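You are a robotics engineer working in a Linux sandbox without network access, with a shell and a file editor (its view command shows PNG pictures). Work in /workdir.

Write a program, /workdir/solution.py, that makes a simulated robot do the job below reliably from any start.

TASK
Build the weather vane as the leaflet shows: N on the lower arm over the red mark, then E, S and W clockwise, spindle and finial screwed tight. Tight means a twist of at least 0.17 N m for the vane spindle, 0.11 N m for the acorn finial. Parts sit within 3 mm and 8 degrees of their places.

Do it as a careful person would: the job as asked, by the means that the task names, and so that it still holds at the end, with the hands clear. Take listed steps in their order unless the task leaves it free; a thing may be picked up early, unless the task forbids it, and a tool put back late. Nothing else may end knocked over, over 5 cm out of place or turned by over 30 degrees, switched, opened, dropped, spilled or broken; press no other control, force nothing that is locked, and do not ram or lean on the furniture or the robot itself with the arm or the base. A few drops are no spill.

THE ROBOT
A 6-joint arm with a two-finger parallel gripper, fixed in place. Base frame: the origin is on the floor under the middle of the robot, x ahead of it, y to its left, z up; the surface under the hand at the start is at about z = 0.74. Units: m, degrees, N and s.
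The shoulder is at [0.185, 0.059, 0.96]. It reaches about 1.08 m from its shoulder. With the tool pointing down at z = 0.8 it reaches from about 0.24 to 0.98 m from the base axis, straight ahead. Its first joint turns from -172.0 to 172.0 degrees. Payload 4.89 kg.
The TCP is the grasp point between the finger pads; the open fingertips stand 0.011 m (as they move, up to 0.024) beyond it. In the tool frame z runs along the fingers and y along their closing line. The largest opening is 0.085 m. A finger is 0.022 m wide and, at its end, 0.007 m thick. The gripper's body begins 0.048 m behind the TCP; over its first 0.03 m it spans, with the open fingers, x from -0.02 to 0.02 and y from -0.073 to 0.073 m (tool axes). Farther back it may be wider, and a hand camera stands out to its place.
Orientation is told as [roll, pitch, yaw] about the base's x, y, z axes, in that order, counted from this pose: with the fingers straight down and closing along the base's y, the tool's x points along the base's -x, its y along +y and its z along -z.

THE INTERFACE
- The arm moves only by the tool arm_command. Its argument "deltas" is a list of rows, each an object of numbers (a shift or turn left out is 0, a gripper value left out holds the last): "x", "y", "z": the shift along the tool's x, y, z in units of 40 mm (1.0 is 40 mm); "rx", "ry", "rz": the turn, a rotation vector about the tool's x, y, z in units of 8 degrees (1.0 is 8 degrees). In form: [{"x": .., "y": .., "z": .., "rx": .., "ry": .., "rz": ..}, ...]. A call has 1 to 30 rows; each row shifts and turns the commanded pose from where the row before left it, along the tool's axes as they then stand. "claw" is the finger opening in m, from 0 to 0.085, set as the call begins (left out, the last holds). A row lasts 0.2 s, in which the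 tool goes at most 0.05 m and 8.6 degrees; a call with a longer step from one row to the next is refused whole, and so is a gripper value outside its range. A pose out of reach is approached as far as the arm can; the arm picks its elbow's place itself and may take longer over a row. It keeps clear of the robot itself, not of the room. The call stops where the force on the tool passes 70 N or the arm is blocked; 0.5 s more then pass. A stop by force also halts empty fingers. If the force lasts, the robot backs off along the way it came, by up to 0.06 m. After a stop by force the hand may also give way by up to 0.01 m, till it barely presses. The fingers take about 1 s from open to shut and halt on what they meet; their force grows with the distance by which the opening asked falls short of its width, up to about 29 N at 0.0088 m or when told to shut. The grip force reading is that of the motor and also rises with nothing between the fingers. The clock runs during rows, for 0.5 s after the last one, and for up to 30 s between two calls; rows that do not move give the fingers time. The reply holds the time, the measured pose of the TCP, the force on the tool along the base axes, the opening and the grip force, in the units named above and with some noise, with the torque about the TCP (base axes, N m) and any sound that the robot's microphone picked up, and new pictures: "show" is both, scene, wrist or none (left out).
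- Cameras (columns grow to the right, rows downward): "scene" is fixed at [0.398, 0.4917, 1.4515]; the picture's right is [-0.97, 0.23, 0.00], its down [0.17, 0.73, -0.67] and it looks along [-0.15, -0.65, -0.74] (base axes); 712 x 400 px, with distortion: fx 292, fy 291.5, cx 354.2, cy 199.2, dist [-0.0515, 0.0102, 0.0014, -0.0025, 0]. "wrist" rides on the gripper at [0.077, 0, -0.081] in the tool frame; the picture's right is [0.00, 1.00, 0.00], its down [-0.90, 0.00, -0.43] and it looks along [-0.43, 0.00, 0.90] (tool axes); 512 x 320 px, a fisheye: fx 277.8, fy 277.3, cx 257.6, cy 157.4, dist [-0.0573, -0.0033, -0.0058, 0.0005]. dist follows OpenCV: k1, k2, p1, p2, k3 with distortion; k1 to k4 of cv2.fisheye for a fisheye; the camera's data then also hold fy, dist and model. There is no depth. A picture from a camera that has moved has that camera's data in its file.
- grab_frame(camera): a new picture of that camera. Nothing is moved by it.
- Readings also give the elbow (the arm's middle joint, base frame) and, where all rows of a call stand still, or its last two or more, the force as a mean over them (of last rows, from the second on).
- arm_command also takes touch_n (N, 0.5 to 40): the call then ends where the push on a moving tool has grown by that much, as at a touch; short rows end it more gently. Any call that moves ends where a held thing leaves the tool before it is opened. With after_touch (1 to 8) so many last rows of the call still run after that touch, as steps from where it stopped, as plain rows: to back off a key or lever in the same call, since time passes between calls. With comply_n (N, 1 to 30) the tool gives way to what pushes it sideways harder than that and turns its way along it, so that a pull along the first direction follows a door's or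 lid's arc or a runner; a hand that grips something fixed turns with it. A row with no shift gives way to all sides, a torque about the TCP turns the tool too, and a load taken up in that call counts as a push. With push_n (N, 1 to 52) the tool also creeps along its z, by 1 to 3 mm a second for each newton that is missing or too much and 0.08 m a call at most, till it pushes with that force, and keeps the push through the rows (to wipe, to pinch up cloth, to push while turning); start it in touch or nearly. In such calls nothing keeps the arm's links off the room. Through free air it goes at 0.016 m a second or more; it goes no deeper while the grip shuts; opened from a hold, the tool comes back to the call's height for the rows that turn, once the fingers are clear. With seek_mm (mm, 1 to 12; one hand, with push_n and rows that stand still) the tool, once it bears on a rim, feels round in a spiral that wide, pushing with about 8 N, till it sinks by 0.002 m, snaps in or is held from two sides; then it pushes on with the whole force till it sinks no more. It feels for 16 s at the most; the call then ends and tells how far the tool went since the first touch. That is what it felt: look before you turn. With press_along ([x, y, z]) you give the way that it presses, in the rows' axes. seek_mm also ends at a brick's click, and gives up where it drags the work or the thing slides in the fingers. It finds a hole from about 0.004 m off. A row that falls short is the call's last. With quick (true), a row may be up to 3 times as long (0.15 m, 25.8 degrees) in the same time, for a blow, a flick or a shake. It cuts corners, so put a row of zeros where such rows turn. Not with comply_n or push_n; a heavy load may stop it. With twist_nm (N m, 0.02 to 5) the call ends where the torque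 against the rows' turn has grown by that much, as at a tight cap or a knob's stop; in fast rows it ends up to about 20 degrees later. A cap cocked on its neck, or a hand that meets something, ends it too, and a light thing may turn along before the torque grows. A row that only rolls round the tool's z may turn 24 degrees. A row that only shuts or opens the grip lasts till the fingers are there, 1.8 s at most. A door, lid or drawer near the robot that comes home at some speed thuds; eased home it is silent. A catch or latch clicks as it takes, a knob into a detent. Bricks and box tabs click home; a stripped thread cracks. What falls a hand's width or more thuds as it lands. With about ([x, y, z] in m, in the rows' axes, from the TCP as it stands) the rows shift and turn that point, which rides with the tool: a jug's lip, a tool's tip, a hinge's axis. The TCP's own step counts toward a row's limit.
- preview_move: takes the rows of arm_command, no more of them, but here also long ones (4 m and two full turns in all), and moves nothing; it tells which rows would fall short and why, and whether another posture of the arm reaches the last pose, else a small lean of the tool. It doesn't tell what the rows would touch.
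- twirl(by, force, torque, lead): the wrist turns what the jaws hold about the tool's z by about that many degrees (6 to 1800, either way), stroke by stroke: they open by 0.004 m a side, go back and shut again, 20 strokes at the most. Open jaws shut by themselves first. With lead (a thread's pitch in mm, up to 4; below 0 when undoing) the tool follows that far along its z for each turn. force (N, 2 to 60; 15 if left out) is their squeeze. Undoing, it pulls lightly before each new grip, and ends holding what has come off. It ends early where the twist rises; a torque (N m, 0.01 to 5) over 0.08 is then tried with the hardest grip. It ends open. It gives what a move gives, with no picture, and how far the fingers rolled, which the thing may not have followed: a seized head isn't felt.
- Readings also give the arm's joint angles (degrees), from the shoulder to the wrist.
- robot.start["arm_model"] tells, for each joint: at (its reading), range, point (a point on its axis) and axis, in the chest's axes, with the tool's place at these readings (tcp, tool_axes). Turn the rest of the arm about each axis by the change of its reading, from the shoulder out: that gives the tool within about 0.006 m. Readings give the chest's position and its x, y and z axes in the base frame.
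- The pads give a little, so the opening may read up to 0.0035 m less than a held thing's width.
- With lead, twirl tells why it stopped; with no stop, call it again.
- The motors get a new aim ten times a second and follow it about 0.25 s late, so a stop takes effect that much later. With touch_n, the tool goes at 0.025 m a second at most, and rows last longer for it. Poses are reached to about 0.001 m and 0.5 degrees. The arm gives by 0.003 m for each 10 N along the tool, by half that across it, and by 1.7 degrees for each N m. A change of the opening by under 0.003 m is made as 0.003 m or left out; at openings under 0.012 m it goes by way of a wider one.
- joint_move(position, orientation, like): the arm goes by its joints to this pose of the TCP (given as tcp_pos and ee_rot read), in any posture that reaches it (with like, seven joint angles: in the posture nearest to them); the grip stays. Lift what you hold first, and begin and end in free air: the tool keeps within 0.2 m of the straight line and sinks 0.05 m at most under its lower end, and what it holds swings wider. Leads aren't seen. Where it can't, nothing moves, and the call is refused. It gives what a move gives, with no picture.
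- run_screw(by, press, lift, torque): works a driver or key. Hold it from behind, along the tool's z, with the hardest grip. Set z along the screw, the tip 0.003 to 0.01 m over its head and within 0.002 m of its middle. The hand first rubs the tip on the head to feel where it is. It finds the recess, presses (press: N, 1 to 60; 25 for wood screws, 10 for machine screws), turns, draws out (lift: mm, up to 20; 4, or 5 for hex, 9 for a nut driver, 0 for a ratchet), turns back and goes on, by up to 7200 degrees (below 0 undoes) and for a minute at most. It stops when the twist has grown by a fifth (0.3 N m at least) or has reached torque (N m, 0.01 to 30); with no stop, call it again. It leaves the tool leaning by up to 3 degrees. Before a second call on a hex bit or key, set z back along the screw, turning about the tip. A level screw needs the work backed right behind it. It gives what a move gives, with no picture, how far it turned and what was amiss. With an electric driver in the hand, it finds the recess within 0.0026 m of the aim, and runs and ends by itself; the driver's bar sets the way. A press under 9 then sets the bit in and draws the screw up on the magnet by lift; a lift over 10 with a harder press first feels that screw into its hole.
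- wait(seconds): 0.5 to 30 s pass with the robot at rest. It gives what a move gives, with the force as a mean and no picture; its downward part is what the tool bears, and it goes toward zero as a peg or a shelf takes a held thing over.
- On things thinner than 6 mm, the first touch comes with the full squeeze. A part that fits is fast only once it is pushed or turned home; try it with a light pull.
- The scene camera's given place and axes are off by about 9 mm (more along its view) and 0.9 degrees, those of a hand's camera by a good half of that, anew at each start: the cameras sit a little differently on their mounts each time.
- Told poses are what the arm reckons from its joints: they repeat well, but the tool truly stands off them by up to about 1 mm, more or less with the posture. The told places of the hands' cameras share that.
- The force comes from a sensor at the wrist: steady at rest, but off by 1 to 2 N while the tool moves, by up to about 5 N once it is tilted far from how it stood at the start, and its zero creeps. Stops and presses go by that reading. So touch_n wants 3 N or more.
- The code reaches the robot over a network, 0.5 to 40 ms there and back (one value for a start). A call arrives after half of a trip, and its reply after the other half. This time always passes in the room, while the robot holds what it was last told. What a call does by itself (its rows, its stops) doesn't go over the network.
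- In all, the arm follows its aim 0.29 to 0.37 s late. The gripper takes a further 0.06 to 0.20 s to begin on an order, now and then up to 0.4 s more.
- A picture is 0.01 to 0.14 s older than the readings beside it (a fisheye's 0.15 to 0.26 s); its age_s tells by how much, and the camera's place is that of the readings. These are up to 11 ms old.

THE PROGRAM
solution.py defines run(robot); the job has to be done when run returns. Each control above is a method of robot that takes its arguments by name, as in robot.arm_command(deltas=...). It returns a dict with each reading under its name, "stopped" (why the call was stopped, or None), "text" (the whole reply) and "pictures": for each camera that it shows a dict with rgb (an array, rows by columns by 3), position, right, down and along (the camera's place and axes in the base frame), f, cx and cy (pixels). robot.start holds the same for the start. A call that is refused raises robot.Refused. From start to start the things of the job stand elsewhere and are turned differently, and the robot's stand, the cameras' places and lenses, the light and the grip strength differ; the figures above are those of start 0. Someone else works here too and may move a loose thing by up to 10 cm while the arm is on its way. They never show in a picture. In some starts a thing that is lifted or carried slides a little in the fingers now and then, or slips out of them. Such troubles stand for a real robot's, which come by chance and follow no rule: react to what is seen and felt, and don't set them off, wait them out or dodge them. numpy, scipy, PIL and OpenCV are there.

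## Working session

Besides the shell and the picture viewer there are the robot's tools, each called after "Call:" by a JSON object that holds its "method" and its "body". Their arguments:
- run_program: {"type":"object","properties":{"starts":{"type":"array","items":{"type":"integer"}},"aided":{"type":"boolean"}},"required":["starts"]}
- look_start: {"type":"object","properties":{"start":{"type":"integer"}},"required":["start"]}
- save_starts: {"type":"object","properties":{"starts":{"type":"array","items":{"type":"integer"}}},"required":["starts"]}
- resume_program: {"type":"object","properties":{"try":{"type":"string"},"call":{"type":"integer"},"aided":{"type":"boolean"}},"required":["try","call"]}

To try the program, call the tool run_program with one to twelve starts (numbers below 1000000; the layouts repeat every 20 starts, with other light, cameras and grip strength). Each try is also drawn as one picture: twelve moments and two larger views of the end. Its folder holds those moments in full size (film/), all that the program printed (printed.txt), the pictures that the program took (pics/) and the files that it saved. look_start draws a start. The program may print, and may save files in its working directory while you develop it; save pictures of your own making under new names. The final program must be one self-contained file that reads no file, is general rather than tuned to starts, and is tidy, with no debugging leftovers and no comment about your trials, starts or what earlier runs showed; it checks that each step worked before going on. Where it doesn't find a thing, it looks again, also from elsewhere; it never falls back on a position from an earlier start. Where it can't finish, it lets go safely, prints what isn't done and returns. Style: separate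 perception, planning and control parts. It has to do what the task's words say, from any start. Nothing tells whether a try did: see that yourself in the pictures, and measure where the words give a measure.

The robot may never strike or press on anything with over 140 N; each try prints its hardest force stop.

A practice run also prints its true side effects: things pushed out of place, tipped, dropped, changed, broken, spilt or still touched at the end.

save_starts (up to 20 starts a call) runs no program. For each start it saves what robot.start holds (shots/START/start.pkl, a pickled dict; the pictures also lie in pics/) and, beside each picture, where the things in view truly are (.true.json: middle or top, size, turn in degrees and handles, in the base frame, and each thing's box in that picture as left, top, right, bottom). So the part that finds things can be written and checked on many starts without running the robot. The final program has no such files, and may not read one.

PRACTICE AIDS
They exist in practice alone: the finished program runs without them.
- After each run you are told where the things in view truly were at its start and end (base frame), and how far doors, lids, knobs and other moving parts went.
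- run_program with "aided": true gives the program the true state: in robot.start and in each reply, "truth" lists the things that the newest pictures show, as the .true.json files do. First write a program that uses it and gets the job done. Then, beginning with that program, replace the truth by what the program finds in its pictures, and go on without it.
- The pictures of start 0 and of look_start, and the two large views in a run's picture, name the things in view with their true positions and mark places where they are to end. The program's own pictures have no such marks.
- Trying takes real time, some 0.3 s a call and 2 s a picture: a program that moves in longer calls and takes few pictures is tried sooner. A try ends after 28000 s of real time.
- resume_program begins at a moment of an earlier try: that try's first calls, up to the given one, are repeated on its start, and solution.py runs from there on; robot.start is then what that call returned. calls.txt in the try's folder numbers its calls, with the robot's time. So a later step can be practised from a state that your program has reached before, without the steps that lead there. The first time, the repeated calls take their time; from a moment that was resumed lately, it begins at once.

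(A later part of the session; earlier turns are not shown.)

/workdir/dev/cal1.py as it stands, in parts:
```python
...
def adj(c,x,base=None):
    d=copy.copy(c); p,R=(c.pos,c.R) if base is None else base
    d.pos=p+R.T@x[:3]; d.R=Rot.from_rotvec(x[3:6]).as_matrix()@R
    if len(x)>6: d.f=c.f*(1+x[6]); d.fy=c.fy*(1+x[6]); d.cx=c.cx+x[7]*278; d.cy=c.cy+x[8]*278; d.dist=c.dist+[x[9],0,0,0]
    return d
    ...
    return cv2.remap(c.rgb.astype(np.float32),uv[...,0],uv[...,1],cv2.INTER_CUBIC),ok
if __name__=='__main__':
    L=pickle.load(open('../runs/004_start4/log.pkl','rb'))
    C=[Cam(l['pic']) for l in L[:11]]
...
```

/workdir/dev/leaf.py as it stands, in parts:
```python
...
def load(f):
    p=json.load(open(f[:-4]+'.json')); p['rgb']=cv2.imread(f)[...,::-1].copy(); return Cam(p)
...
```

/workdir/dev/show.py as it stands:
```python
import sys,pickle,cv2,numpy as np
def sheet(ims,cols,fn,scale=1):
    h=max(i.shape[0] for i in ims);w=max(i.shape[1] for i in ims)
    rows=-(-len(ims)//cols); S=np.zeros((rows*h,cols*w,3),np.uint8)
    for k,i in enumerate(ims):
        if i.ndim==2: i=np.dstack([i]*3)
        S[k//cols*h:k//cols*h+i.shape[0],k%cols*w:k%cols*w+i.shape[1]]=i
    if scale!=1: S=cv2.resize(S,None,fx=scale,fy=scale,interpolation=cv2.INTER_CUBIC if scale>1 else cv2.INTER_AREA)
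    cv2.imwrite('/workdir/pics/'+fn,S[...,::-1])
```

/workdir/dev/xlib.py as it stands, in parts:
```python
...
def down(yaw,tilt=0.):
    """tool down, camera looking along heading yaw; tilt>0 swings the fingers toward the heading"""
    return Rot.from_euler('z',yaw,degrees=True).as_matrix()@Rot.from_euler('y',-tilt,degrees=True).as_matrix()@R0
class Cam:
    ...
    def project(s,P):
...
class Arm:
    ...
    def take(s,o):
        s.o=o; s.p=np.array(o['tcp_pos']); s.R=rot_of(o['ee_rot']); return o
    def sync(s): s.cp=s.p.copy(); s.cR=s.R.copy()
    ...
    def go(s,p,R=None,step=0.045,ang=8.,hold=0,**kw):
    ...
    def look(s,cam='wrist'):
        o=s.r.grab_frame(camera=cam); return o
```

Call:
{"method": "run_program", "body": {"starts": [4], "aided": true}}

```text
start 4: the program ran to its end; ended at 111 s after 82 calls; force stops 0; side effects: none; picture: runs/005_start4/film.png
truly, at the start (base frame, m): vane foot middle [0.452, -0.38, 0.803], turned 143.0 degrees; iron skirt middle [0.415, -0.23, 0.751], turned -148.0 degrees; large copper ball middle [0.31, -0.434, 0.761], turned -63.0 degrees; wide brass collar middle [0.22, -0.439, 0.748], turned -163.0 degrees; compass arm middle [0.764, -0.064, 0.75], turned -129.0 degrees; compass arm middle [0.867, -0.214, 0.757], turned -21.0 degrees; iron washer middle [0.621, -0.36, 0.744], turned -65.0 degrees; small copper ball middle [0.279, -0.329, 0.754], turned 133.0 degrees; small brass ring middle [0.147, -0.654, 0.744], turned 139.0 degrees; vane arrow middle [0.499, -0.541, 0.769], turned 40.0 degrees; small brass ring middle [0.382, -0.288, 0.744], turned -60.0 degrees; east letter middle [0.651, -0.01, 0.78], turned -135.0 degrees; north letter middle [0.602, -0.059,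 0.78], turned -135.0 degrees; west letter middle [0.552, -0.108, 0.78], turned -135.0 degrees; south letter middle [0.503, -0.158, 0.78], turned -135.0 degrees; vane spindle middle [0.217, -0.614, 0.794], turned -155.0 degrees
truly, at the end (base frame, m): vane foot middle [0.452, -0.38, 0.803], turned 143.0 degrees; iron skirt middle [0.415, -0.23, 0.751], turned -148.0 degrees; large copper ball middle [0.31, -0.434, 0.761], turned -63.0 degrees; wide brass collar middle [0.22, -0.439, 0.748], turned -163.0 degrees; compass arm middle [0.764, -0.064, 0.75], turned -129.0 degrees; compass arm middle [0.867, -0.214, 0.757], turned -21.0 degrees; iron washer middle [0.621, -0.36, 0.744], turned -65.0 degrees; small copper ball middle [0.279, -0.329, 0.754], turned 133.0 degrees; small brass ring middle [0.147, -0.654, 0.744], turned 139.0 degrees; vane arrow middle [0.5, -0.54, 0.769], turned 40.0 degrees; small brass ring middle [0.382, -0.288, 0.744], turned -60.0 degrees; east letter middle [0.651, -0.01, 0.78], turned -135.0 degrees; north letter middle [0.602, -0.059, 0.78], turned -135.0 degrees; west letter middle [0.552, -0.108, 0.78], turned -135.0 degrees; south letter middle [0.503, -0.158, 0.78], turned -135.0 degrees; vane spindle middle [0.217, -0.614, 0.794], turned -155.0 degrees
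rot: [0.3, -0.1, -60.0]
contact_force: [0.1, 0.2, 0.7]
mean force: [0.07, 0.34, 0.82]
ft_torque: [-0.04, 0.04, 0.02]
width: 0.0
grasp_force: 30.6
joint angles: [-77.4, 48.0, 0.0, 79.5, 127.4, 89.7, -17.4]
elbow: [0.1359, -0.3071, 1.244]
chest position: [-0.0001, -0.0, 0.96]
chest axes: [[1.0, 0.0, 0.0], [0.0, 1.0, 0.0], [0.0, 0.0, 1.0]]
{'clock': 101.7, 'tcp_pos': [0.3501, -0.6798, 0.8498], 'ee_rot': [0.3, -0.1, -60.0], 'contact_force': [0.5, 0.8, 0.5], 'mean force': [0.57, 0.65, 0.58], 'width': 0.0, 'grasp_force': 30.1, 'stopped': None}
{'clock': 102.5, 'tcp_pos': [0.3501, -0.6798, 0.8499], 'ee_rot': [0.3, -0.1, -60.0], 'contact_force': [0.8, 0.5, 0.5], 'mean force': [0.66, 0.62, 0.4], 'width': 0.0, 'grasp_force': 30.0, 'stopped': None}
{'clock': 103.3, 'tcp_pos': [0.3501, -0.6798, 0.8499], 'ee_rot': [0.3, -0.1, -60.0], 'contact_force': [0.7, 0.7, 0.2], 'mean force': [0.64, 0.63, 0.39], 'width': 0.0, 'grasp_force': 30.4, 'stopped': None}
{'clock': 104.1, 'tcp_pos': [0.3501, -0.6798, 0.8499], 'ee_rot': [0.3, -0.1, -60.0], 'contact_force': [0.6, 0.9, 0.5], 'mean force': [0.63, 0.65, 0.34], 'width': 0.0, 'grasp_force': 30.2, 'stopped': None}
{'clock': 104.9, 'tcp_pos': [0.3501, -0.6799, 0.8499], 'ee_rot': [0.3, -0.1, -60.0], 'contact_force': [0.6, 0.8, 0.4], 'mean force': [0.66, 0.64, 0.36], 'width': 0.0, 'grasp_force': 31.0, 'stopped': None}
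{'clock': 105.8, 'tcp_pos': [0.3501, -0.6798, 0.8499], 'ee_rot': [0.3, -0.1, -60.0], 'contact_force': [0.5, 0.6, 0.5], 'mean force': None, 'width': 0.0, 'grasp_force': 30.3, 'stopped': None}
{'clock': 106.6, 'tcp_pos': [0.3501, -0.6798, 0.8499], 'ee_rot': [0.3, -0.1, -60.0], 'contact_force': [0.6, 0.5, 0.4], 'mean force': None, 'width': 0.0, 'grasp_force': 31.1, 'stopped': None}
{'clock': 107.4, 'tcp_pos': [0.3497, -0.679, 0.85], 'ee_rot': [0.3, -0.1, -60.0], 'contact_force': [0.8, 0.0, 0.0], 'mean force': None, 'width': 0.0, 'grasp_force': 30.5, 'stopped': None}
{'clock': 108.2, 'tcp_pos': [0.3497, -0.679, 0.8499], 'ee_rot': [0.3, -0.1, -60.0], 'contact_force': [0.8, 0.1, -0.1], 'mean force': None, 'width': 0.0, 'grasp_force': 30.5, 'stopped': None}
{'clock': 109.0, 'tcp_pos': [0.3497, -0.679, 0.85], 'ee_rot': [0.3, -0.1, -60.0], 'contact_force': [0.7, 0.1, 0.0], 'mean force': None, 'width': 0.0, 'grasp_force': 30.7, 'stopped': None}
{'clock': 109.8, 'tcp_pos': [0.3497, -0.679, 0.85], 'ee_rot': [0.3, -0.1, -60.0], 'contact_force': [0.8, 0.2, 0.0], 'mean force': None, 'width': 0.0, 'grasp_force': 30.4, 'stopped': None}
```

```bash
cd /workdir; head -48 runs/005_start4/printed.txt | sed "s/'//g; s/contact_force/F/; s/grasp_force/G/; s/ee_rot.*\], F/F/" | cut -c1-230 | tail -38; cd dev; cat > meas.py <<'E'
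from cal1 import *
X=np.array([-1.5,-2.7,-10.,-10.3,5.35,2.9])/1000
def rect(c,o,ex,ey,w,h,res=0.0002,grid=0.005):
    U,V=np.meshgrid(np.arange(w[0],w[1],res),np.arange(h[1],h[0],-res))
    P=np.array(o)+U[...,None]*np.array(ex)+V[...,None]*np.array(ey); uv=c.project(P).astype(np.float32)
    im=cv2.remap(c.rgb,uv[...,0],uv[...,1],cv2.INTER_CUBIC); im=(255*(im/255.)**0.7).astype(np.uint8)
    for u in np.arange(np.ceil(w[0]/grid),w[1]/grid)*grid:
        for v in np.arange(np.ceil(h[0]/grid),h[1]/grid)*grid:
            x=int(round((u-w[0])/res));y=int(round((h[1]-v)/res)); big=round(u/grid)%2==0 and round(v/grid)%2==0
            cv2.circle(im,(x,y),2 if big else 1,(0,255,255) if big else (0,255,0),-1)
            if big and abs(u-np.ceil(w[0]/grid/2)*grid*2)<1e-6: cv2.putText(im,str(round(v*1000)),(x+3,y-2),0,0.4,(255,255,255))
            if big and abs(v-np.ceil(h[0]/grid/2)*grid*2)<1e-6: cv2.putText(im,str(round(u*1000)),(x+3,y+12),0,0.4,(255,255,0))
    return im
def side(c,o,w,h,**k):
    d=np.array(o)-c.pos; d[2]=0; d/=np.linalg.norm(d); return rect(c,o,[d[1],-d[0],0],[0,0,1],w,h,**k)
def hd(a): return np.array([np.cos(np.radians(a)),np.sin(np.radians(a)),0])
A=[adj(Cam(l['pic']),X) for l in pickle.load(open('../runs/004_start4/log.pkl','rb'))]
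B=[adj(Cam(l['pic']),X) for l in pickle.load(open('../runs/005_start4/log.pkl','rb'))]
if __name__=='__main__':
    ims=[side(A[11],[.452,-.38,.74],(-.02,.02),(-0.002,.135)),side(A[12],[.452,-.38,.74],(-.02,.02),(-0.002,.135)),side(B[0],[.217,-.614,.74],(-.02,.02),(-0.012,.125)),
     rect(B[4],[.602,-.059,.74],hd(-135),[0,0,1],(-.1,.03),(-0.002,.135))]
    top=np.hstack([i[:685] for i in ims]); 
    b=rect(B[3],[.499,-.541,.74],hd(40),[0,0,1],(-.135,.135),(-0.012,.07)); c=rect(B[5],[.552,-.108,.74],hd(-135),[0,0,1],(-.03,.1),(-0.002,.08))
    S=np.zeros((685+410+410,1350,3),np.uint8); S[:685,:top.shape[1]]=top; S[685:685+b.shape[0],:b.shape[1]]=b[:,:1350]; S[-410:,:c.shape[1]]=c[:410]
    d=rect(B[6],[.237,-.535,.752],[1,0,0],[0,1,0],(-.04,.04),(-.04,.04)); S[-410:-410+d.shape[0],700:700+d.shape[1]]=d
    sheet([S],1,'a.png')
E
python3 meas.py
```

```text
0.085 {clock: 70.6, tcp_pos: [0.3505, -0.6805, 0.7728], F: [0.3, 0.0, 0.8], mean force: [0.53, 0.03, 0.62], width: 0.0852, G: 0.1, stopped: None}
   {clock: 72.8, tcp_pos: [0.3504, -0.6806, 0.7625], F: [0.4, 0.1, 1.5], mean force: None, width: 0.0852, G: 0.1, stopped: "stopped in row 8: the force on the tool changed by as much as was asked; the commanded pose now lies on th
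   {clock: 73.8, tcp_pos: [0.3506, -0.6806, 0.7626], F: [0.5, 0.1, 1.1], mean force: [0.56, 0.04, 1.17], width: 0.0852, G: 0.5, stopped: None}
0.07 {clock: 75.2, tcp_pos: [0.3502, -0.6798, 0.7742], F: [0.6, -0.4, -0.2], mean force: [0.58, -0.09, 0.02], width: 0.0703, G: 0.1, stopped: None}
   {clock: 76.9, tcp_pos: [0.3504, -0.6802, 0.7679], F: [0.2, 0.3, 0.4], mean force: None, width: 0.0703, G: 0.0, stopped: "stopped in row 6: the force on the tool changed by as much as was asked; the commanded pose now lies on th
   {clock: 77.9, tcp_pos: [0.3505, -0.6802, 0.7679], F: [0.3, 0.6, 0.4], mean force: [0.2, 0.5, 0.45], width: 0.0703, G: 0.0, stopped: None}
0.055 {clock: 79.3, tcp_pos: [0.3499, -0.6793, 0.7752], F: [0.8, 0.1, -0.3], mean force: [0.82, 0.21, -0.19], width: 0.0552, G: 0.1, stopped: None}
   {clock: 80.7, tcp_pos: [0.3492, -0.6797, 0.7716], F: [0.7, -0.2, 1.2], mean force: None, width: 0.0552, G: 0.1, stopped: "stopped in row 4: the force on the tool changed by as much as was asked; the commanded pose now lies on t
   {clock: 81.7, tcp_pos: [0.3494, -0.6797, 0.7716], F: [0.8, 0.1, 1.1], mean force: [0.59, -0.14, 1.09], width: 0.0552, G: 0.1, stopped: None}
0.04 {clock: 83.2, tcp_pos: [0.3504, -0.6803, 0.7747], F: [-0.1, 0.3, 0.6], mean force: [0.06, 0.27, 0.47], width: 0.0403, G: 0.0, stopped: None}
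   {clock: 85.5, tcp_pos: [0.3501, -0.6798, 0.7624], F: [0.5, 0.2, 1.2], mean force: None, width: 0.0403, G: 0.0, stopped: "stopped in row 9: the force on the tool changed by as much as was asked; the commanded pose now lies on th
   {clock: 86.5, tcp_pos: [0.3501, -0.6799, 0.7624], F: [0.6, 0.9, 0.5], mean force: [0.57, 0.61, 0.73], width: 0.0403, G: 0.2, stopped: None}
0.025 {clock: 87.9, tcp_pos: [0.3501, -0.68, 0.7749], F: [0.4, 0.3, -0.2], mean force: [0.37, 0.25, 0.06], width: 0.0252, G: 0.1, stopped: None}
   {clock: 90.0, tcp_pos: [0.3504, -0.6804, 0.764], F: [0.4, 0.1, 0.9], mean force: None, width: 0.0252, G: 0.1, stopped: "stopped in row 8: the force on the tool changed by as much as was asked; the commanded pose now lies on the
   {clock: 91.0, tcp_pos: [0.3504, -0.6805, 0.764], F: [0.6, 0.1, 0.7], mean force: [0.49, 0.22, 0.63], width: 0.0252, G: 0.0, stopped: None}
0.012 {clock: 92.4, tcp_pos: [0.3498, -0.6792, 0.7749], F: [0.6, -0.2, -0.3], mean force: [0.56, 0.06, -0.09], width: 0.0125, G: 0.2, stopped: None}
   {clock: 94.5, tcp_pos: [0.3501, -0.6795, 0.7644], F: [0.1, 0.0, 0.7], mean force: None, width: 0.0125, G: 0.1, stopped: "stopped in row 8: the force on the tool changed by as much as was asked; the commanded pose now lies on th
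   {clock: 95.5, tcp_pos: [0.3501, -0.6796, 0.7644], F: [0.2, -0.1, 0.3], mean force: [0.09, -0.05, 0.57], width: 0.0125, G: 0.0, stopped: None}
0.0 {clock: 96.9, tcp_pos: [0.3501, -0.6798, 0.7747], F: [-0.1, 0.1, 0.1], mean force: [0.09, 0.16, 0.07], width: 0.0, G: 30.6, stopped: None}
   {clock: 99.1, tcp_pos: [0.3501, -0.6802, 0.7638], F: [0.1, 0.3, 1.1], mean force: None, width: 0.0, G: 30.4, stopped: "stopped in row 8: the force on the tool changed by as much as was asked; the commanded pose now lies on the 
   {clock: 100.1, tcp_pos: [0.3501, -0.6802, 0.7638], F: [0.1, 0.2, 0.7], mean force: [0.07, 0.34, 0.82], width: 0.0, G: 30.6, stopped: None}
clock: 100.1
tcp_pos: [0.3501, -0.6802, 0.7638]
ee_rot: [0.3, -0.1, -60.0]
F: [0.1, 0.2, 0.7]
mean force: [0.07, 0.34, 0.82]
ft_torque: [-0.04, 0.04, 0.02]
width: 0.0
G: 30.6
joint angles: [-77.4, 48.0, 0.0, 79.5, 127.4, 89.7, -17.4]
elbow: [0.1359, -0.3071, 1.244]
chest position: [-0.0001, -0.0, 0.96]
chest axes: [[1.0, 0.0, 0.0], [0.0, 1.0, 0.0], [0.0, 0.0, 1.0]]
{clock: 101.7, tcp_pos: [0.3501, -0.6798, 0.8498], F: [0.5, 0.8, 0.5], mean force: [0.57, 0.65, 0.58], width: 0.0, G: 30.1, stopped: None}
{clock: 102.5, tcp_pos: [0.3501, -0.6798, 0.8499], F: [0.8, 0.5, 0.5], mean force: [0.66, 0.62, 0.4], width: 0.0, G: 30.0, stopped: None}
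{clock: 103.3, tcp_pos: [0.3501, -0.6798, 0.8499], F: [0.7, 0.7, 0.2], mean force: [0.64, 0.63, 0.39], width: 0.0, G: 30.4, stopped: None}
{clock: 104.1, tcp_pos: [0.3501, -0.6798, 0.8499], F: [0.6, 0.9, 0.5], mean force: [0.63, 0.65, 0.34], width: 0.0, G: 30.2, stopped: None}
{clock: 104.9, tcp_pos: [0.3501, -0.6799, 0.8499], F: [0.6, 0.8, 0.4], mean force: [0.66, 0.64, 0.36], width: 0.0, G: 31.0, stopped: None}
```

View /workdir/pics/a.png

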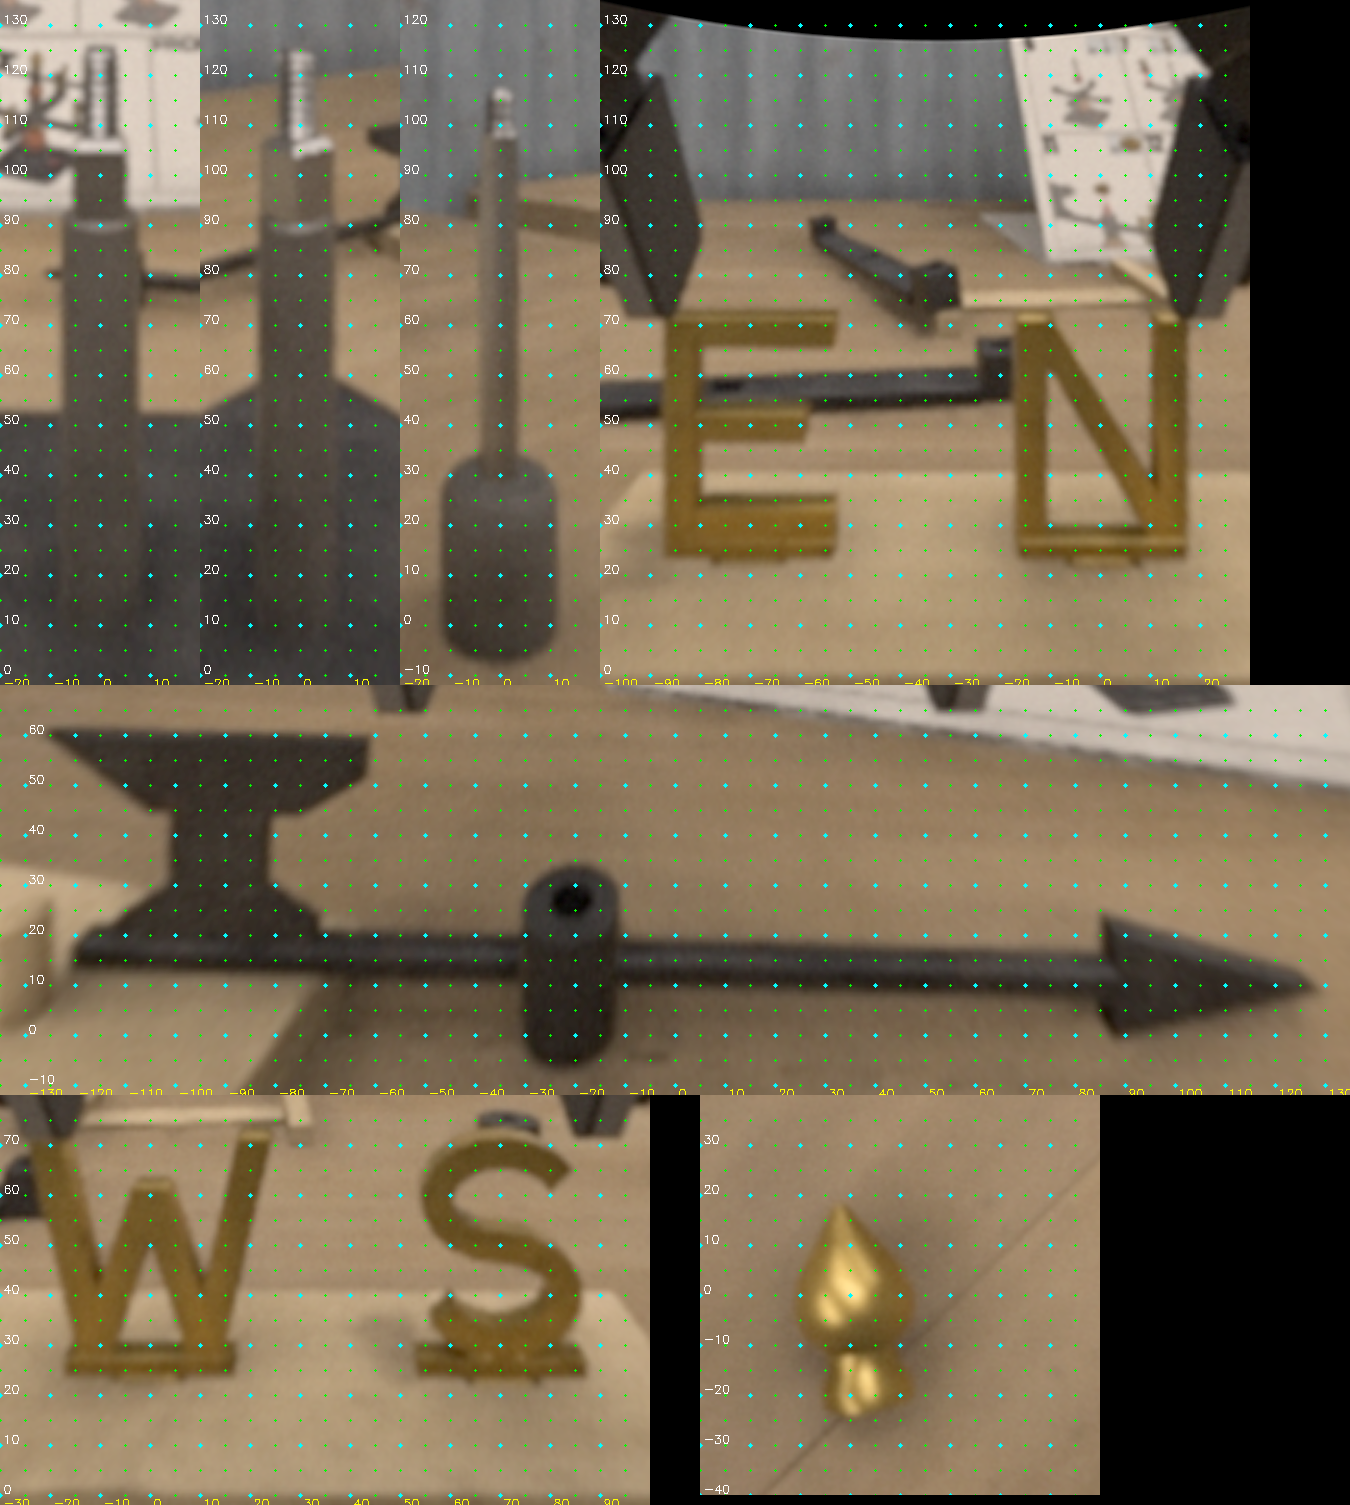

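```bash
cd /workdir; cat > dev/xsk.py <<'E'
CAM=np.array([0.077,0,-0.081]); ALONG=np.array([-0.43,0,0.903])
LOG=[];TAG=[''];Z=0.74
def snap(a,tag=None):
    o=a.look(); LOG.append(dict(tag=tag or TAG[0],pic=o['pictures']['wrist'],o={k:v for k,v in a.o.items() if k not in('pictures','truth')},truth=o.get('truth'),cp=a.cp,cR=a.cR)); pickle.dump(LOG,open('log.pkl','wb')); return o
def view(a,target,dist,yaw,tilt,tag=None,**kw):
    R=down(yaw,tilt); c=np.array(target)-R@ALONG*dist
    a.go(c-R@CAM,R,hold=3,**kw); return snap(a,tag)
KNOWN=('clock','tcp_pos','ee_rot','contact_force','mean force','ft_torque','width','grasp_force','joint angles','elbow','chest','joints allow')
def B(a,tag=''):
    o=a.o; ex=[l for l in o['text'].split('\n') if not l.startswith(KNOWN)]
    print(tag,o['clock'],o['tcp_pos'],o['ee_rot'],'F',o.get('mean force') or o['contact_force'],'T',o['ft_torque'],'w',o['width'],o['grasp_force'],' | '.join(ex)[:330])
def tip(w): return np.interp(w,[0,0.012,0.025,0.04,0.055,0.07,0.085],[0.0238,0.0244,0.024,0.0224,0.0196,0.0159,0.0105])
def up(a,z=1.0): a.sync(); a.go([a.p[0],a.p[1],z])
def cmd(a,tag,rows,**k):
    a.take(a.r.arm_command(deltas=rows,**k)); a.sync(); B(a,tag)
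def pick(a,c,yaw,w,tipz,hi=1.0,extra=0.016):
    a.go([c[0],c[1],hi],down(yaw),claw=min(0.085,w+extra))
    a.go([c[0],c[1],Z+tipz+tip(w)+0.04]); a.go([c[0],c[1],Z+tipz+tip(w)],step=0.015,hold=2); B(a,'at')
    a.take(a.r.arm_command(deltas=[{}],claw=0.0)); B(a,'shut'); zg=a.p[2]-Z
    a.go([c[0],c[1],a.cp[2]+0.03],step=0.015); a.go([c[0],c[1],hi],hold=2); B(a,'lifted'); snap(a,'held'); return zg
def lower(a,xy,z,tag,touch=5,step=0.004):
    a.go([xy[0],xy[1],z],step=step,touch_n=touch); B(a,tag); return a.o['stopped']
def release(a,w,hi=1.0):
    a.take(a.r.arm_command(deltas=[{}],claw=w)); B(a,'open'); up(a,hi)
def truth(a,names):
    for t in a.look('scene')['truth']:
        if any(n in t['name'] for n in names): print('   TRUE',{k:v for k,v in t.items() if k not in('box','size')})
E
cat > dev/x4.py <<'E'
def run(robot):
    a=Arm(robot); up(a)
    P=np.array([0.452,-0.380])
    for name,c,yaw,w,tz,seat,off in (('skirt',(0.415,-0.23),-45,0.028,0.0165,0.011,0),('large',(0.31,-0.434),-45,0.048,0.012,0.033,0.002),('collar',(0.22,-0.439),-45,0.029,0.002,0.075,0.002)):
        print('==',name); zg=pick(a,c,yaw,w,tz)
        q=P+[off,0]
        a.go([*q,1.0],down(-45)); a.go([*q,Z+zg+0.13],hold=2); snap(a,'over')
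        for k in range(3):
            if not lower(a,q,Z+zg+seat-0.002,'lower'): break
            print('   bottom at',a.p[2]-Z-zg)
            if a.p[2]-Z-zg<0.08: break
            cmd(a,'seek',[{}]*3,push_n=10,seek_mm=4); q=a.p[:2].copy(); print('   bottom at',a.p[2]-Z-zg)
        snap(a,'down'); release(a,w+0.016); truth(a,[name,'foot'])
    for name,c,yaw,seat,pyaw,off in (('arm',(0.764,-0.064),51,0.09,-37,0),):
        print('==',name); zg=pick(a,c,yaw,0.022,0.0015)
        q=P+[off,0]
        a.go([*q,1.0],down(pyaw)); a.go([*q,Z+zg+0.13],hold=2); snap(a,'over')
        for k in range(3):
            if not lower(a,q,Z+zg+seat-0.002,'lower'): break
            print('   bottom at',a.p[2]-Z-zg)
            if a.p[2]-Z-zg<seat+0.002: break
            cmd(a,'seek',[{}]*3,push_n=10,seek_mm=4); q=a.p[:2].copy(); print('   bottom at',a.p[2]-Z-zg)
        snap(a,'down'); release(a,0.04); truth(a,[name,'foot'])
E
cat dev/xlib.py dev/xsk.py dev/x4.py > solution.py
```

```text
(no output)
```

Call:
{"method": "run_program", "body": {"starts": [4], "aided": true}}

```text
start 4: the program ran to its end; ended at 180 s after 78 calls; force stops 0; side effects: none; picture: runs/006_start4/film.png
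truly, at the start (base frame, m): vane foot middle [0.452, -0.38, 0.803], turned 143.0 degrees; iron skirt middle [0.415, -0.23, 0.751], turned -148.0 degrees; large copper ball middle [0.31, -0.434, 0.761], turned -63.0 degrees; wide brass collar middle [0.22, -0.439, 0.748], turned -163.0 degrees; compass arm middle [0.764, -0.064, 0.75], turned -129.0 degrees; compass arm middle [0.867, -0.214, 0.757], turned -21.0 degrees; iron washer middle [0.621, -0.36, 0.744], turned -65.0 degrees; small copper ball middle [0.279, -0.329, 0.754], turned 133.0 degrees; small brass ring middle [0.147, -0.654, 0.744], turned 139.0 degrees; vane arrow middle [0.499, -0.541, 0.769], turned 40.0 degrees; small brass ring middle [0.382, -0.288, 0.744], turned -60.0 degrees; east letter middle [0.651, -0.01, 0.78], turned -135.0 degrees; north letter middle [0.602, -0.059, 0.78], turned -135.0 degrees; west letter middle [0.552, -0.108, 0.78], turned -135.0 degrees; south letter middle [0.503, -0.158, 0.78], turned -135.0 degrees; vane spindle middle [0.217, -0.614, 0.794], turned -155.0 degrees
truly, at the end (base frame, m): vane foot middle [0.428, -0.401, 0.803], turned 143.0 degrees; iron skirt middle [0.416, -0.23, 0.751], turned -147.0 degrees; large copper ball middle [0.462, -0.368, 0.773], turned -56.0 degrees; wide brass collar middle [0.681, -0.47, 0.754], turned -29.0 degrees; compass arm middle [0.438, -0.399, 0.762], turned 135.0 degrees; compass arm middle [0.867, -0.214, 0.757], turned -21.0 degrees; iron washer middle [0.621, -0.36, 0.744], turned -65.0 degrees; small copper ball middle [0.279, -0.329, 0.754], turned 133.0 degrees; small brass ring middle [0.147, -0.654, 0.744], turned 139.0 degrees; vane arrow middle [0.499, -0.541, 0.769], turned 40.0 degrees; small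 brass ring middle [0.382, -0.288, 0.744], turned -60.0 degrees; east letter middle [0.651, -0.01, 0.78], turned -135.0 degrees; north letter middle [0.602, -0.059, 0.78], turned -135.0 degrees; west letter middle [0.552, -0.108, 0.78], turned -135.0 degrees; south letter middle [0.503, -0.158, 0.78], turned -135.0 degrees; vane spindle middle [0.217, -0.614, 0.794], turned -155.0 degrees
1
lower 136.6 [0.4648, -0.3685, 0.8472] [-3.1, 0.3, -45.4] F [1.8, 0.8, 0.9] T [-0.04, 0.14, 0.01] w 0.0288 42.2 stopped in row 3: the force on the tool changed by as much as was asked; the commanded pose now lies on the row's line, as far along as the tool got
   bottom at 0.0827
seek 150.4 [0.4677, -0.3624, 0.8195] [-7.9, 0.3, -45.9] F [2.23, 1.92, 6.95] T [0.05, 0.08, 0.0] w 0.0288 42.4 the tool went since the first touch: [0.0029, 0.0062, -0.0274] | stopped in row 3: it sank and bears again, or is held from two sides; the commanded pose is now the measured one
   bottom at 0.05500000000000005
open 151.7 [0.4686, -0.3611, 0.8185] [-7.9, 0.4, -45.8] F [2.79, 2.19, -1.14] T [0.01, 0.04, 0.02] w 0.0449 0.0 
   TRUE {'name': 'vane foot', 'centre': [0.43, -0.398, 0.803], 'yaw': 144.0, 'tilt': 0, 'foot_top_z': [0.74, 0.865]}
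   TRUE {'name': 'wide brass collar', 'centre': [0.461, -0.368, 0.801], 'yaw': -167.0, 'tilt': 0, 'foot_top_z': [0.794, 0.809]}
== arm
at 159.9 [0.7642, -0.0662, 0.7678] [-0.1, -0.2, 50.8] F [0.98, -0.07, 0.64] T [-0.01, 0.12, 0.03] w 0.0384 0.0 
shut 161.3 [0.7641, -0.0661, 0.7678] [0.0, -0.2, 50.8] F [0.42, 0.17, 0.74] T [0.04, 0.16, 0.03] w 0.0221 41.1 
lifted 164.5 [0.7634, -0.0656, 1.0014] [0.0, -0.2, 50.8] F [0.14, 0.27, -2.35] T [-0.02, 0.08, 0.02] w 0.0221 42.0 
lower 170.9 [0.4515, -0.3815, 0.8827] [0.1, -0.3, -37.0] F [1.4, 0.9, -2.4] T [-0.03, 0.01, 0.02] w 0.0221 41.7 stopped in row 7: the force on the tool changed by as much as was asked; the commanded pose now lies on the row's line, as far along as the tool got
   bottom at 0.1149
seek 176.0 [0.4541, -0.3777, 0.8486] [-2.3, 0.1, -37.6] F [1.42, 1.71, 0.9] T [-0.01, 0.03, 0.01] w 0.0221 42.1 the tool went since the first touch: [0.0023, 0.0025, -0.0317] | stopped in row 3: it sank and bears again, or is held from two sides; the commanded pose is now the measured one
   bottom at 0.08079999999999998
lower 177.0 [0.454, -0.378, 0.8558] [-2.3, 0.1, -37.6] F [0.3, -0.3, -3.7] T [0.04, 0.05, 0.01] w 0.0221 41.9 
open 178.2 [0.4551, -0.3764, 0.8553] [-2.0, 0.0, -37.6] F [2.59, 2.79, -2.19] T [0.11, -0.04, -0.01] w 0.0396 0.0 
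   TRUE {'name': 'vane foot', 'centre': [0.428, -0.401, 0.803], 'yaw': 143.0, 'tilt': 0, 'foot_top_z': [0.74, 0.865]}
   TRUE {'name': 'compass arm', 'centre': [0.438, -0.399, 0.762], 'yaw': 135.0, 'tilt': 105, 'foot_top_z': [0.749, 0.775]}
   TRUE {'name': 'compass arm', 'centre': [0.867, -0.214, 0.757], 'yaw': -21.0, 'tilt': 9, 'foot_top_z': [0.74, 0.774]}
```

```bash
cd /workdir; cat runs/006_start4/printed.txt | cut -c1-420; tail -1 runs/006_start4/calls.txt
```

```text
== skirt
at 6.5 [0.4154, -0.2299, 0.7803] [0.0, 0.1, -45.1] F [0.37, 0.08, 0.88] T [-0.05, 0.04, 0.01] w 0.0439 0.1 
shut 7.9 [0.4155, -0.2301, 0.7832] [-0.1, 0.0, -45.0] F [-0.14, 0.28, 4.51] T [0.07, 0.1, 0.04] w 0.0259 42.1 
lifted 10.7 [0.4149, -0.2295, 1.0004] [0.0, 0.0, -45.1] F [-0.09, 0.85, 0.75] T [-0.05, 0.01, -0.02] w 0.0 33.8 
lower 15.8 [0.4519, -0.38, 0.8893] [0.0, 0.1, -45.1] F [-0.2, -0.3, 1.7] T [0.03, -0.02, 0.0] w 0.0 31.8 stopped in row 9: the force on the tool changed by as much as was asked; the commanded pose now lies on the row's line, as far along as the tool got
   bottom at 0.10609999999999997
seek 33.1 [0.4542, -0.377, 0.8892] [-0.3, 0.1, -45.1] F [-2.66, -0.25, 8.96] T [-0.03, 0.14, -0.01] w 0.0 33.6 the tool went since the first touch: [0.0025, 0.0029, 0.0]
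   bottom at 0.10599999999999998
lower 34.0 [0.4541, -0.3768, 0.8893] [-0.1, 0.1, -45.1] F [0.5, 0.2, 1.8] T [0.0, 0.1, 0.0] w 0.0 34.0 stopped in row 2: the force on the tool changed by as much as was asked; the commanded pose now lies on the row's line, as far along as the tool got
   bottom at 0.10609999999999997
seek 51.3 [0.4531, -0.3729, 0.8892] [-0.3, -0.2, -45.2] F [-2.14, -2.27, 8.92] T [-0.01, 0.15, 0.0] w 0.0 33.8 the tool went since the first touch: [-0.0013, 0.0038, -0.0001]
   bottom at 0.10599999999999998
lower 52.3 [0.4534, -0.3718, 0.8893] [-0.4, -0.3, -45.2] F [-0.3, -0.9, 1.8] T [0.06, -0.01, 0.01] w 0.0 33.8 stopped in row 2: the force on the tool changed by as much as was asked; the commanded pose now lies on the row's line, as far along as the tool got
   bottom at 0.10609999999999997
seek 57.0 [0.4543, -0.3682, 0.8832] [-0.3, -0.3, -45.1] F [-0.04, 0.33, 7.9] T [0.05, 0.07, 0.01] w 0.0 34.1 the tool went since the first touch: [0.0009, 0.0033, -0.0058] | stopped in row 3: it sank and bears again, or is held from two sides; the commanded pose is now the measured one
   bottom at 0.09999999999999998
open 58.5 [0.4551, -0.3673, 0.8817] [0.3, -0.2, -44.9] F [3.41, 2.6, -0.47] T [0.04, 0.09, 0.02] w 0.0444 0.1 
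   TRUE {'name': 'vane foot', 'centre': [0.443, -0.389, 0.803], 'yaw': 143.0, 'tilt': 0, 'foot_top_z': [0.74, 0.865]}
   TRUE {'name': 'iron skirt', 'centre': [0.416, -0.23, 0.751], 'yaw': -147.0, 'tilt': 0, 'foot_top_z': [0.74, 0.762]}
== large
at 64.3 [0.3088, -0.4349, 0.7756] [-0.5, -0.3, -45.0] F [0.3, -0.28, 0.56] T [0.0, -0.01, 0.0] w 0.0641 0.0 
shut 66.3 [0.308, -0.4349, 0.7758] [-0.3, 0.0, -44.9] F [0.96, 0.51, 1.29] T [-0.05, -0.06, 0.01] w 0.0475 40.5 
lifted 69.6 [0.3097, -0.4334, 1.0029] [-0.4, 0.1, -44.9] F [0.49, 0.48, -3.04] T [-0.03, 0.09, -0.01] w 0.0475 40.7 
lower 74.0 [0.4535, -0.3814, 0.9014] [-0.4, 0.1, -44.9] F [0.6, 0.2, -2.5] T [-0.01, 0.03, 0.02] w 0.0475 40.7 stopped in row 4: the force on the tool changed by as much as was asked; the commanded pose now lies on the row's line, as far along as the tool got
   bottom at 0.12559999999999993
seek 80.1 [0.4595, -0.3773, 0.8957] [-0.5, 0.0, -45.3] F [2.38, 1.68, 4.57] T [0.03, 0.14, 0.01] w 0.0475 40.2 the tool went since the first touch: [0.0061, 0.0038, -0.0054] | stopped in row 3: it sank and bears again, or is held from two sides; the commanded pose is now the measured one
   bottom at 0.1199
lower 81.1 [0.4598, -0.3774, 0.8955] [-0.5, -0.1, -45.3] F [0.7, 1.1, -2.5] T [-0.03, 0.04, -0.01] w 0.0475 40.9 stopped in row 2: the force on the tool changed by as much as was asked; the commanded pose now lies on the row's line, as far along as the tool got
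   bottom at 0.11969999999999992
seek 84.3 [0.4641, -0.3742, 0.8863] [-1.2, -0.1, -45.5] F [3.24, 2.87, 2.66] T [-0.11, 0.03, 0.02] w 0.0475 40.6 the tool went since the first touch: [0.0027, 0.0025, -0.0068] | stopped in row 3: it sank and bears again, or is held from two sides; the commanded pose is now the measured one
   bottom at 0.11049999999999993
lower 85.2 [0.4642, -0.3741, 0.8862] [-1.2, -0.1, -45.4] F [0.4, 0.7, -2.0] T [-0.1, -0.01, 0.01] w 0.0475 40.4 stopped in row 2: the force on the tool changed by as much as was asked; the commanded pose now lies on the row's line, as far along as the tool got
   bottom at 0.11039999999999994
seek 95.2 [0.4675, -0.3679, 0.8801] [-2.2, 0.6, -43.5] F [1.22, 0.78, 4.13] T [-0.05, 0.12, 0.02] w 0.0475 40.4 the tool went since the first touch: [0.0032, 0.0063, -0.0062] | stopped in row 3: it sank and bears again, or is held from two sides; the commanded pose is now the measured one
   bottom at 0.10429999999999995
open 96.4 [0.4675, -0.368, 0.8809] [-2.3, 0.6, -43.5] F [1.7, 1.26, 0.27] T [-0.02, 0.11, 0.0] w 0.0648 0.2 
   TRUE {'name': 'vane foot', 'centre': [0.44, -0.39, 0.803], 'yaw': 143.0, 'tilt': 0, 'foot_top_z': [0.74, 0.865]}
   TRUE {'name': 'large copper ball', 'centre': [0.475, -0.357, 0.773], 'yaw': -56.0, 'tilt': 0, 'foot_top_z': [0.752, 0.794]}
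== collar
at 102.8 [0.2205, -0.4384, 0.7644] [0.0, -0.1, -45.1] F [0.4, 0.13, 0.71] T [-0.06, 0.08, 0.02] w 0.0456 0.1 
shut 104.3 [0.2206, -0.4384, 0.7645] [0.0, -0.1, -45.1] F [0.47, 0.43, 1.18] T [-0.05, 0.06, 0.01] w 0.0288 42.3 
lifted 107.5 [0.2195, -0.4383, 0.9984] [0.0, -0.1, -45.1] F [0.45, 0.8, -0.19] T [-0.03, 0.09, 0.01] w 0.0288 42.3 
lower 112.3 [0.4536, -0.38, 0.889] [0.0, -0.1, -45.1] F [0.6, 0.1, 1.0] T [-0.01, 0.03, 0.02] w 0.0288 41.6 stopped in row 3: the force on the tool changed by as much as was asked; the commanded pose now lies on the row's line, as far along as the tool got
   bottom at 0.12450000000000006
seek 124.8 [0.4578, -0.3737, 0.8832] [-0.5, 0.0, -45.4] F [0.56, 0.64, 7.56] T [-0.05, 0.12, 0.0] w 0.0288 41.5 the tool went since the first touch: [0.0042, 0.0062, -0.0058] | stopped in row 3: it sank and bears again, or is held from two sides; the commanded pose is now the measured one
   bottom at 0.11870000000000003
lower 125.8 [0.4579, -0.3737, 0.8832] [-0.7, 0.0, -45.4] F [0.8, 0.1, 1.1] T [-0.03, 0.08, 0.01] w 0.0288 41.8 stopped in row 2: the force on the tool changed by as much as was asked; the commanded pose now lies on the row's line, as far along as the tool got
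   bottom at 0.11870000000000003
seek 135.5 [0.4646, -0.3685, 0.8473] [-3.1, 0.3, -45.4] F [1.6, 1.61, 5.99] T [-0.05, 0.11, 0.01] w 0.0288 41.1 the tool went since the first touch: [0.0068, 0.0052, -0.0359] | stopped in row 3: it sank and bears again, or is held from two sides; the commanded pose is now the measured one
   bottom at 0.0828000000000001
lower 136.6 [0.4648, -0.3685, 0.8472] [-3.1, 0.3, -45.4] F [1.8, 0.8, 0.9] T [-0.04, 0.14, 0.01] w 0.0288 42.2 stopped in row 3: the force on the tool changed by as much as was asked; the commanded pose now lies on the row's line, as far along as the tool got
   bottom at 0.0827
seek 150.4 [0.4677, -0.3624, 0.8195] [-7.9, 0.3, -45.9] F [2.23, 1.92, 6.95] T [0.05, 0.08, 0.0] w 0.0288 42.4 the tool went since the first touch: [0.0029, 0.0062, -0.0274] | stopped in row 3: it sank and bears again, or is held from two sides; the commanded pose is now the measured one
   bottom at 0.05500000000000005
open 151.7 [0.4686, -0.3611, 0.8185] [-7.9, 0.4, -45.8] F [2.79, 2.19, -1.14] T [0.01, 0.04, 0.02] w 0.0449 0.0 
   TRUE {'name': 'vane foot', 'centre': [0.43, -0.398, 0.803], 'yaw': 144.0, 'tilt': 0, 'foot_top_z': [0.74, 0.865]}
   TRUE {'name': 'wide brass collar', 'centre': [0.461, -0.368, 0.801], 'yaw': -167.0, 'tilt': 0, 'foot_top_z': [0.794, 0.809]}
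== arm
at 159.9 [0.7642, -0.0662, 0.7678] [-0.1, -0.2, 50.8] F [0.98, -0.07, 0.64] T [-0.01, 0.12, 0.03] w 0.0384 0.0 
shut 161.3 [0.7641, -0.0661, 0.7678] [0.0, -0.2, 50.8] F [0.42, 0.17, 0.74] T [0.04, 0.16, 0.03] w 0.0221 41.1 
lifted 164.5 [0.7634, -0.0656, 1.0014] [0.0, -0.2, 50.8] F [0.14, 0.27, -2.35] T [-0.02, 0.08, 0.02] w 0.0221 42.0 
lower 170.9 [0.4515, -0.3815, 0.8827] [0.1, -0.3, -37.0] F [1.4, 0.9, -2.4] T [-0.03, 0.01, 0.02] w 0.0221 41.7 stopped in row 7: the force on the tool changed by as much as was asked; the commanded pose now lies on the row's line, as far along as the tool got
   bottom at 0.1149
seek 176.0 [0.4541, -0.3777, 0.8486] [-2.3, 0.1, -37.6] F [1.42, 1.71, 0.9] T [-0.01, 0.03, 0.01] w 0.0221 42.1 the tool went since the first touch: [0.0023, 0.0025, -0.0317] | stopped in row 3: it sank and bears again, or is held from two sides; the commanded pose is now the measured one
   bottom at 0.08079999999999998
lower 177.0 [0.454, -0.378, 0.8558] [-2.3, 0.1, -37.6] F [0.3, -0.3, -3.7] T [0.04, 0.05, 0.01] w 0.0221 41.9 
open 178.2 [0.4551, -0.3764, 0.8553] [-2.0, 0.0, -37.6] F [2.59, 2.79, -2.19] T [0.11, -0.04, -0.01] w 0.0396 0.0 
   TRUE {'name': 'vane foot', 'centre': [0.428, -0.401, 0.803], 'yaw': 143.0, 'tilt': 0, 'foot_top_z': [0.74, 0.865]}
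   TRUE {'name': 'compass arm', 'centre': [0.438, -0.399, 0.762], 'yaw': 135.0, 'tilt': 105, 'foot_top_z': [0.749, 0.775]}
   TRUE {'name': 'compass arm', 'centre': [0.867, -0.214, 0.757], 'yaw': -21.0, 'tilt': 9, 'foot_top_z': [0.74, 0.774]}
78 179.7 s grab_frame
```

```bash
cd /workdir; cat > dev/x5.py <<'E'
def run(robot):
    a=Arm(robot); up(a)
    a.go([0.452,-0.38,0.95],down(-45),hold=3); B(a)
    for ax,st in (('x',0.0002),('y',0.0002),('z',0.0002)):
        p0=a.p.copy(); out=[]
        for i in list([1]*12+[-1]*12):
            a.take(robot.arm_command(deltas=[{ax:i*st/0.04}])); out.append(tuple(float(v) for v in (a.R.T@(a.p-p0)*1000).round(1)))
        print(ax,out)
    R0_=a.R.copy(); out=[]
    for i in [1]*10+[-1]*10:
        a.take(robot.arm_command(deltas=[{'rz':i*0.1/8}])); out.append(a.o['ee_rot'][2])
    print(out)
    rng=np.random.default_rng(0)
    for k in range(10):
        t=np.array([0.452,-0.38,0.95])+rng.uniform(-0.03,0.03,3); R=down(-45+rng.uniform(-20,20)); out=[]
        for j in range(5):
            a.sync(); a.go(t,R,hold=1 if k<5 else 0); out.append((tuple(float(v) for v in((a.p-t)*1000).round(1)),round(float(np.degrees(Rot.from_matrix(a.R@R.T).magnitude())),2)))
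        print(out)
E
cat dev/xlib.py dev/xsk.py dev/x5.py > solution.py
cat > dev/last.sh <<'E'
#!/bin/bash
cd /workdir; d=$(ls -d runs/* | sort | tail -1); echo $d; cut -c1-${1:-420} $d/printed.txt
E
chmod +x dev/last.sh
```

```text
(no output)
```

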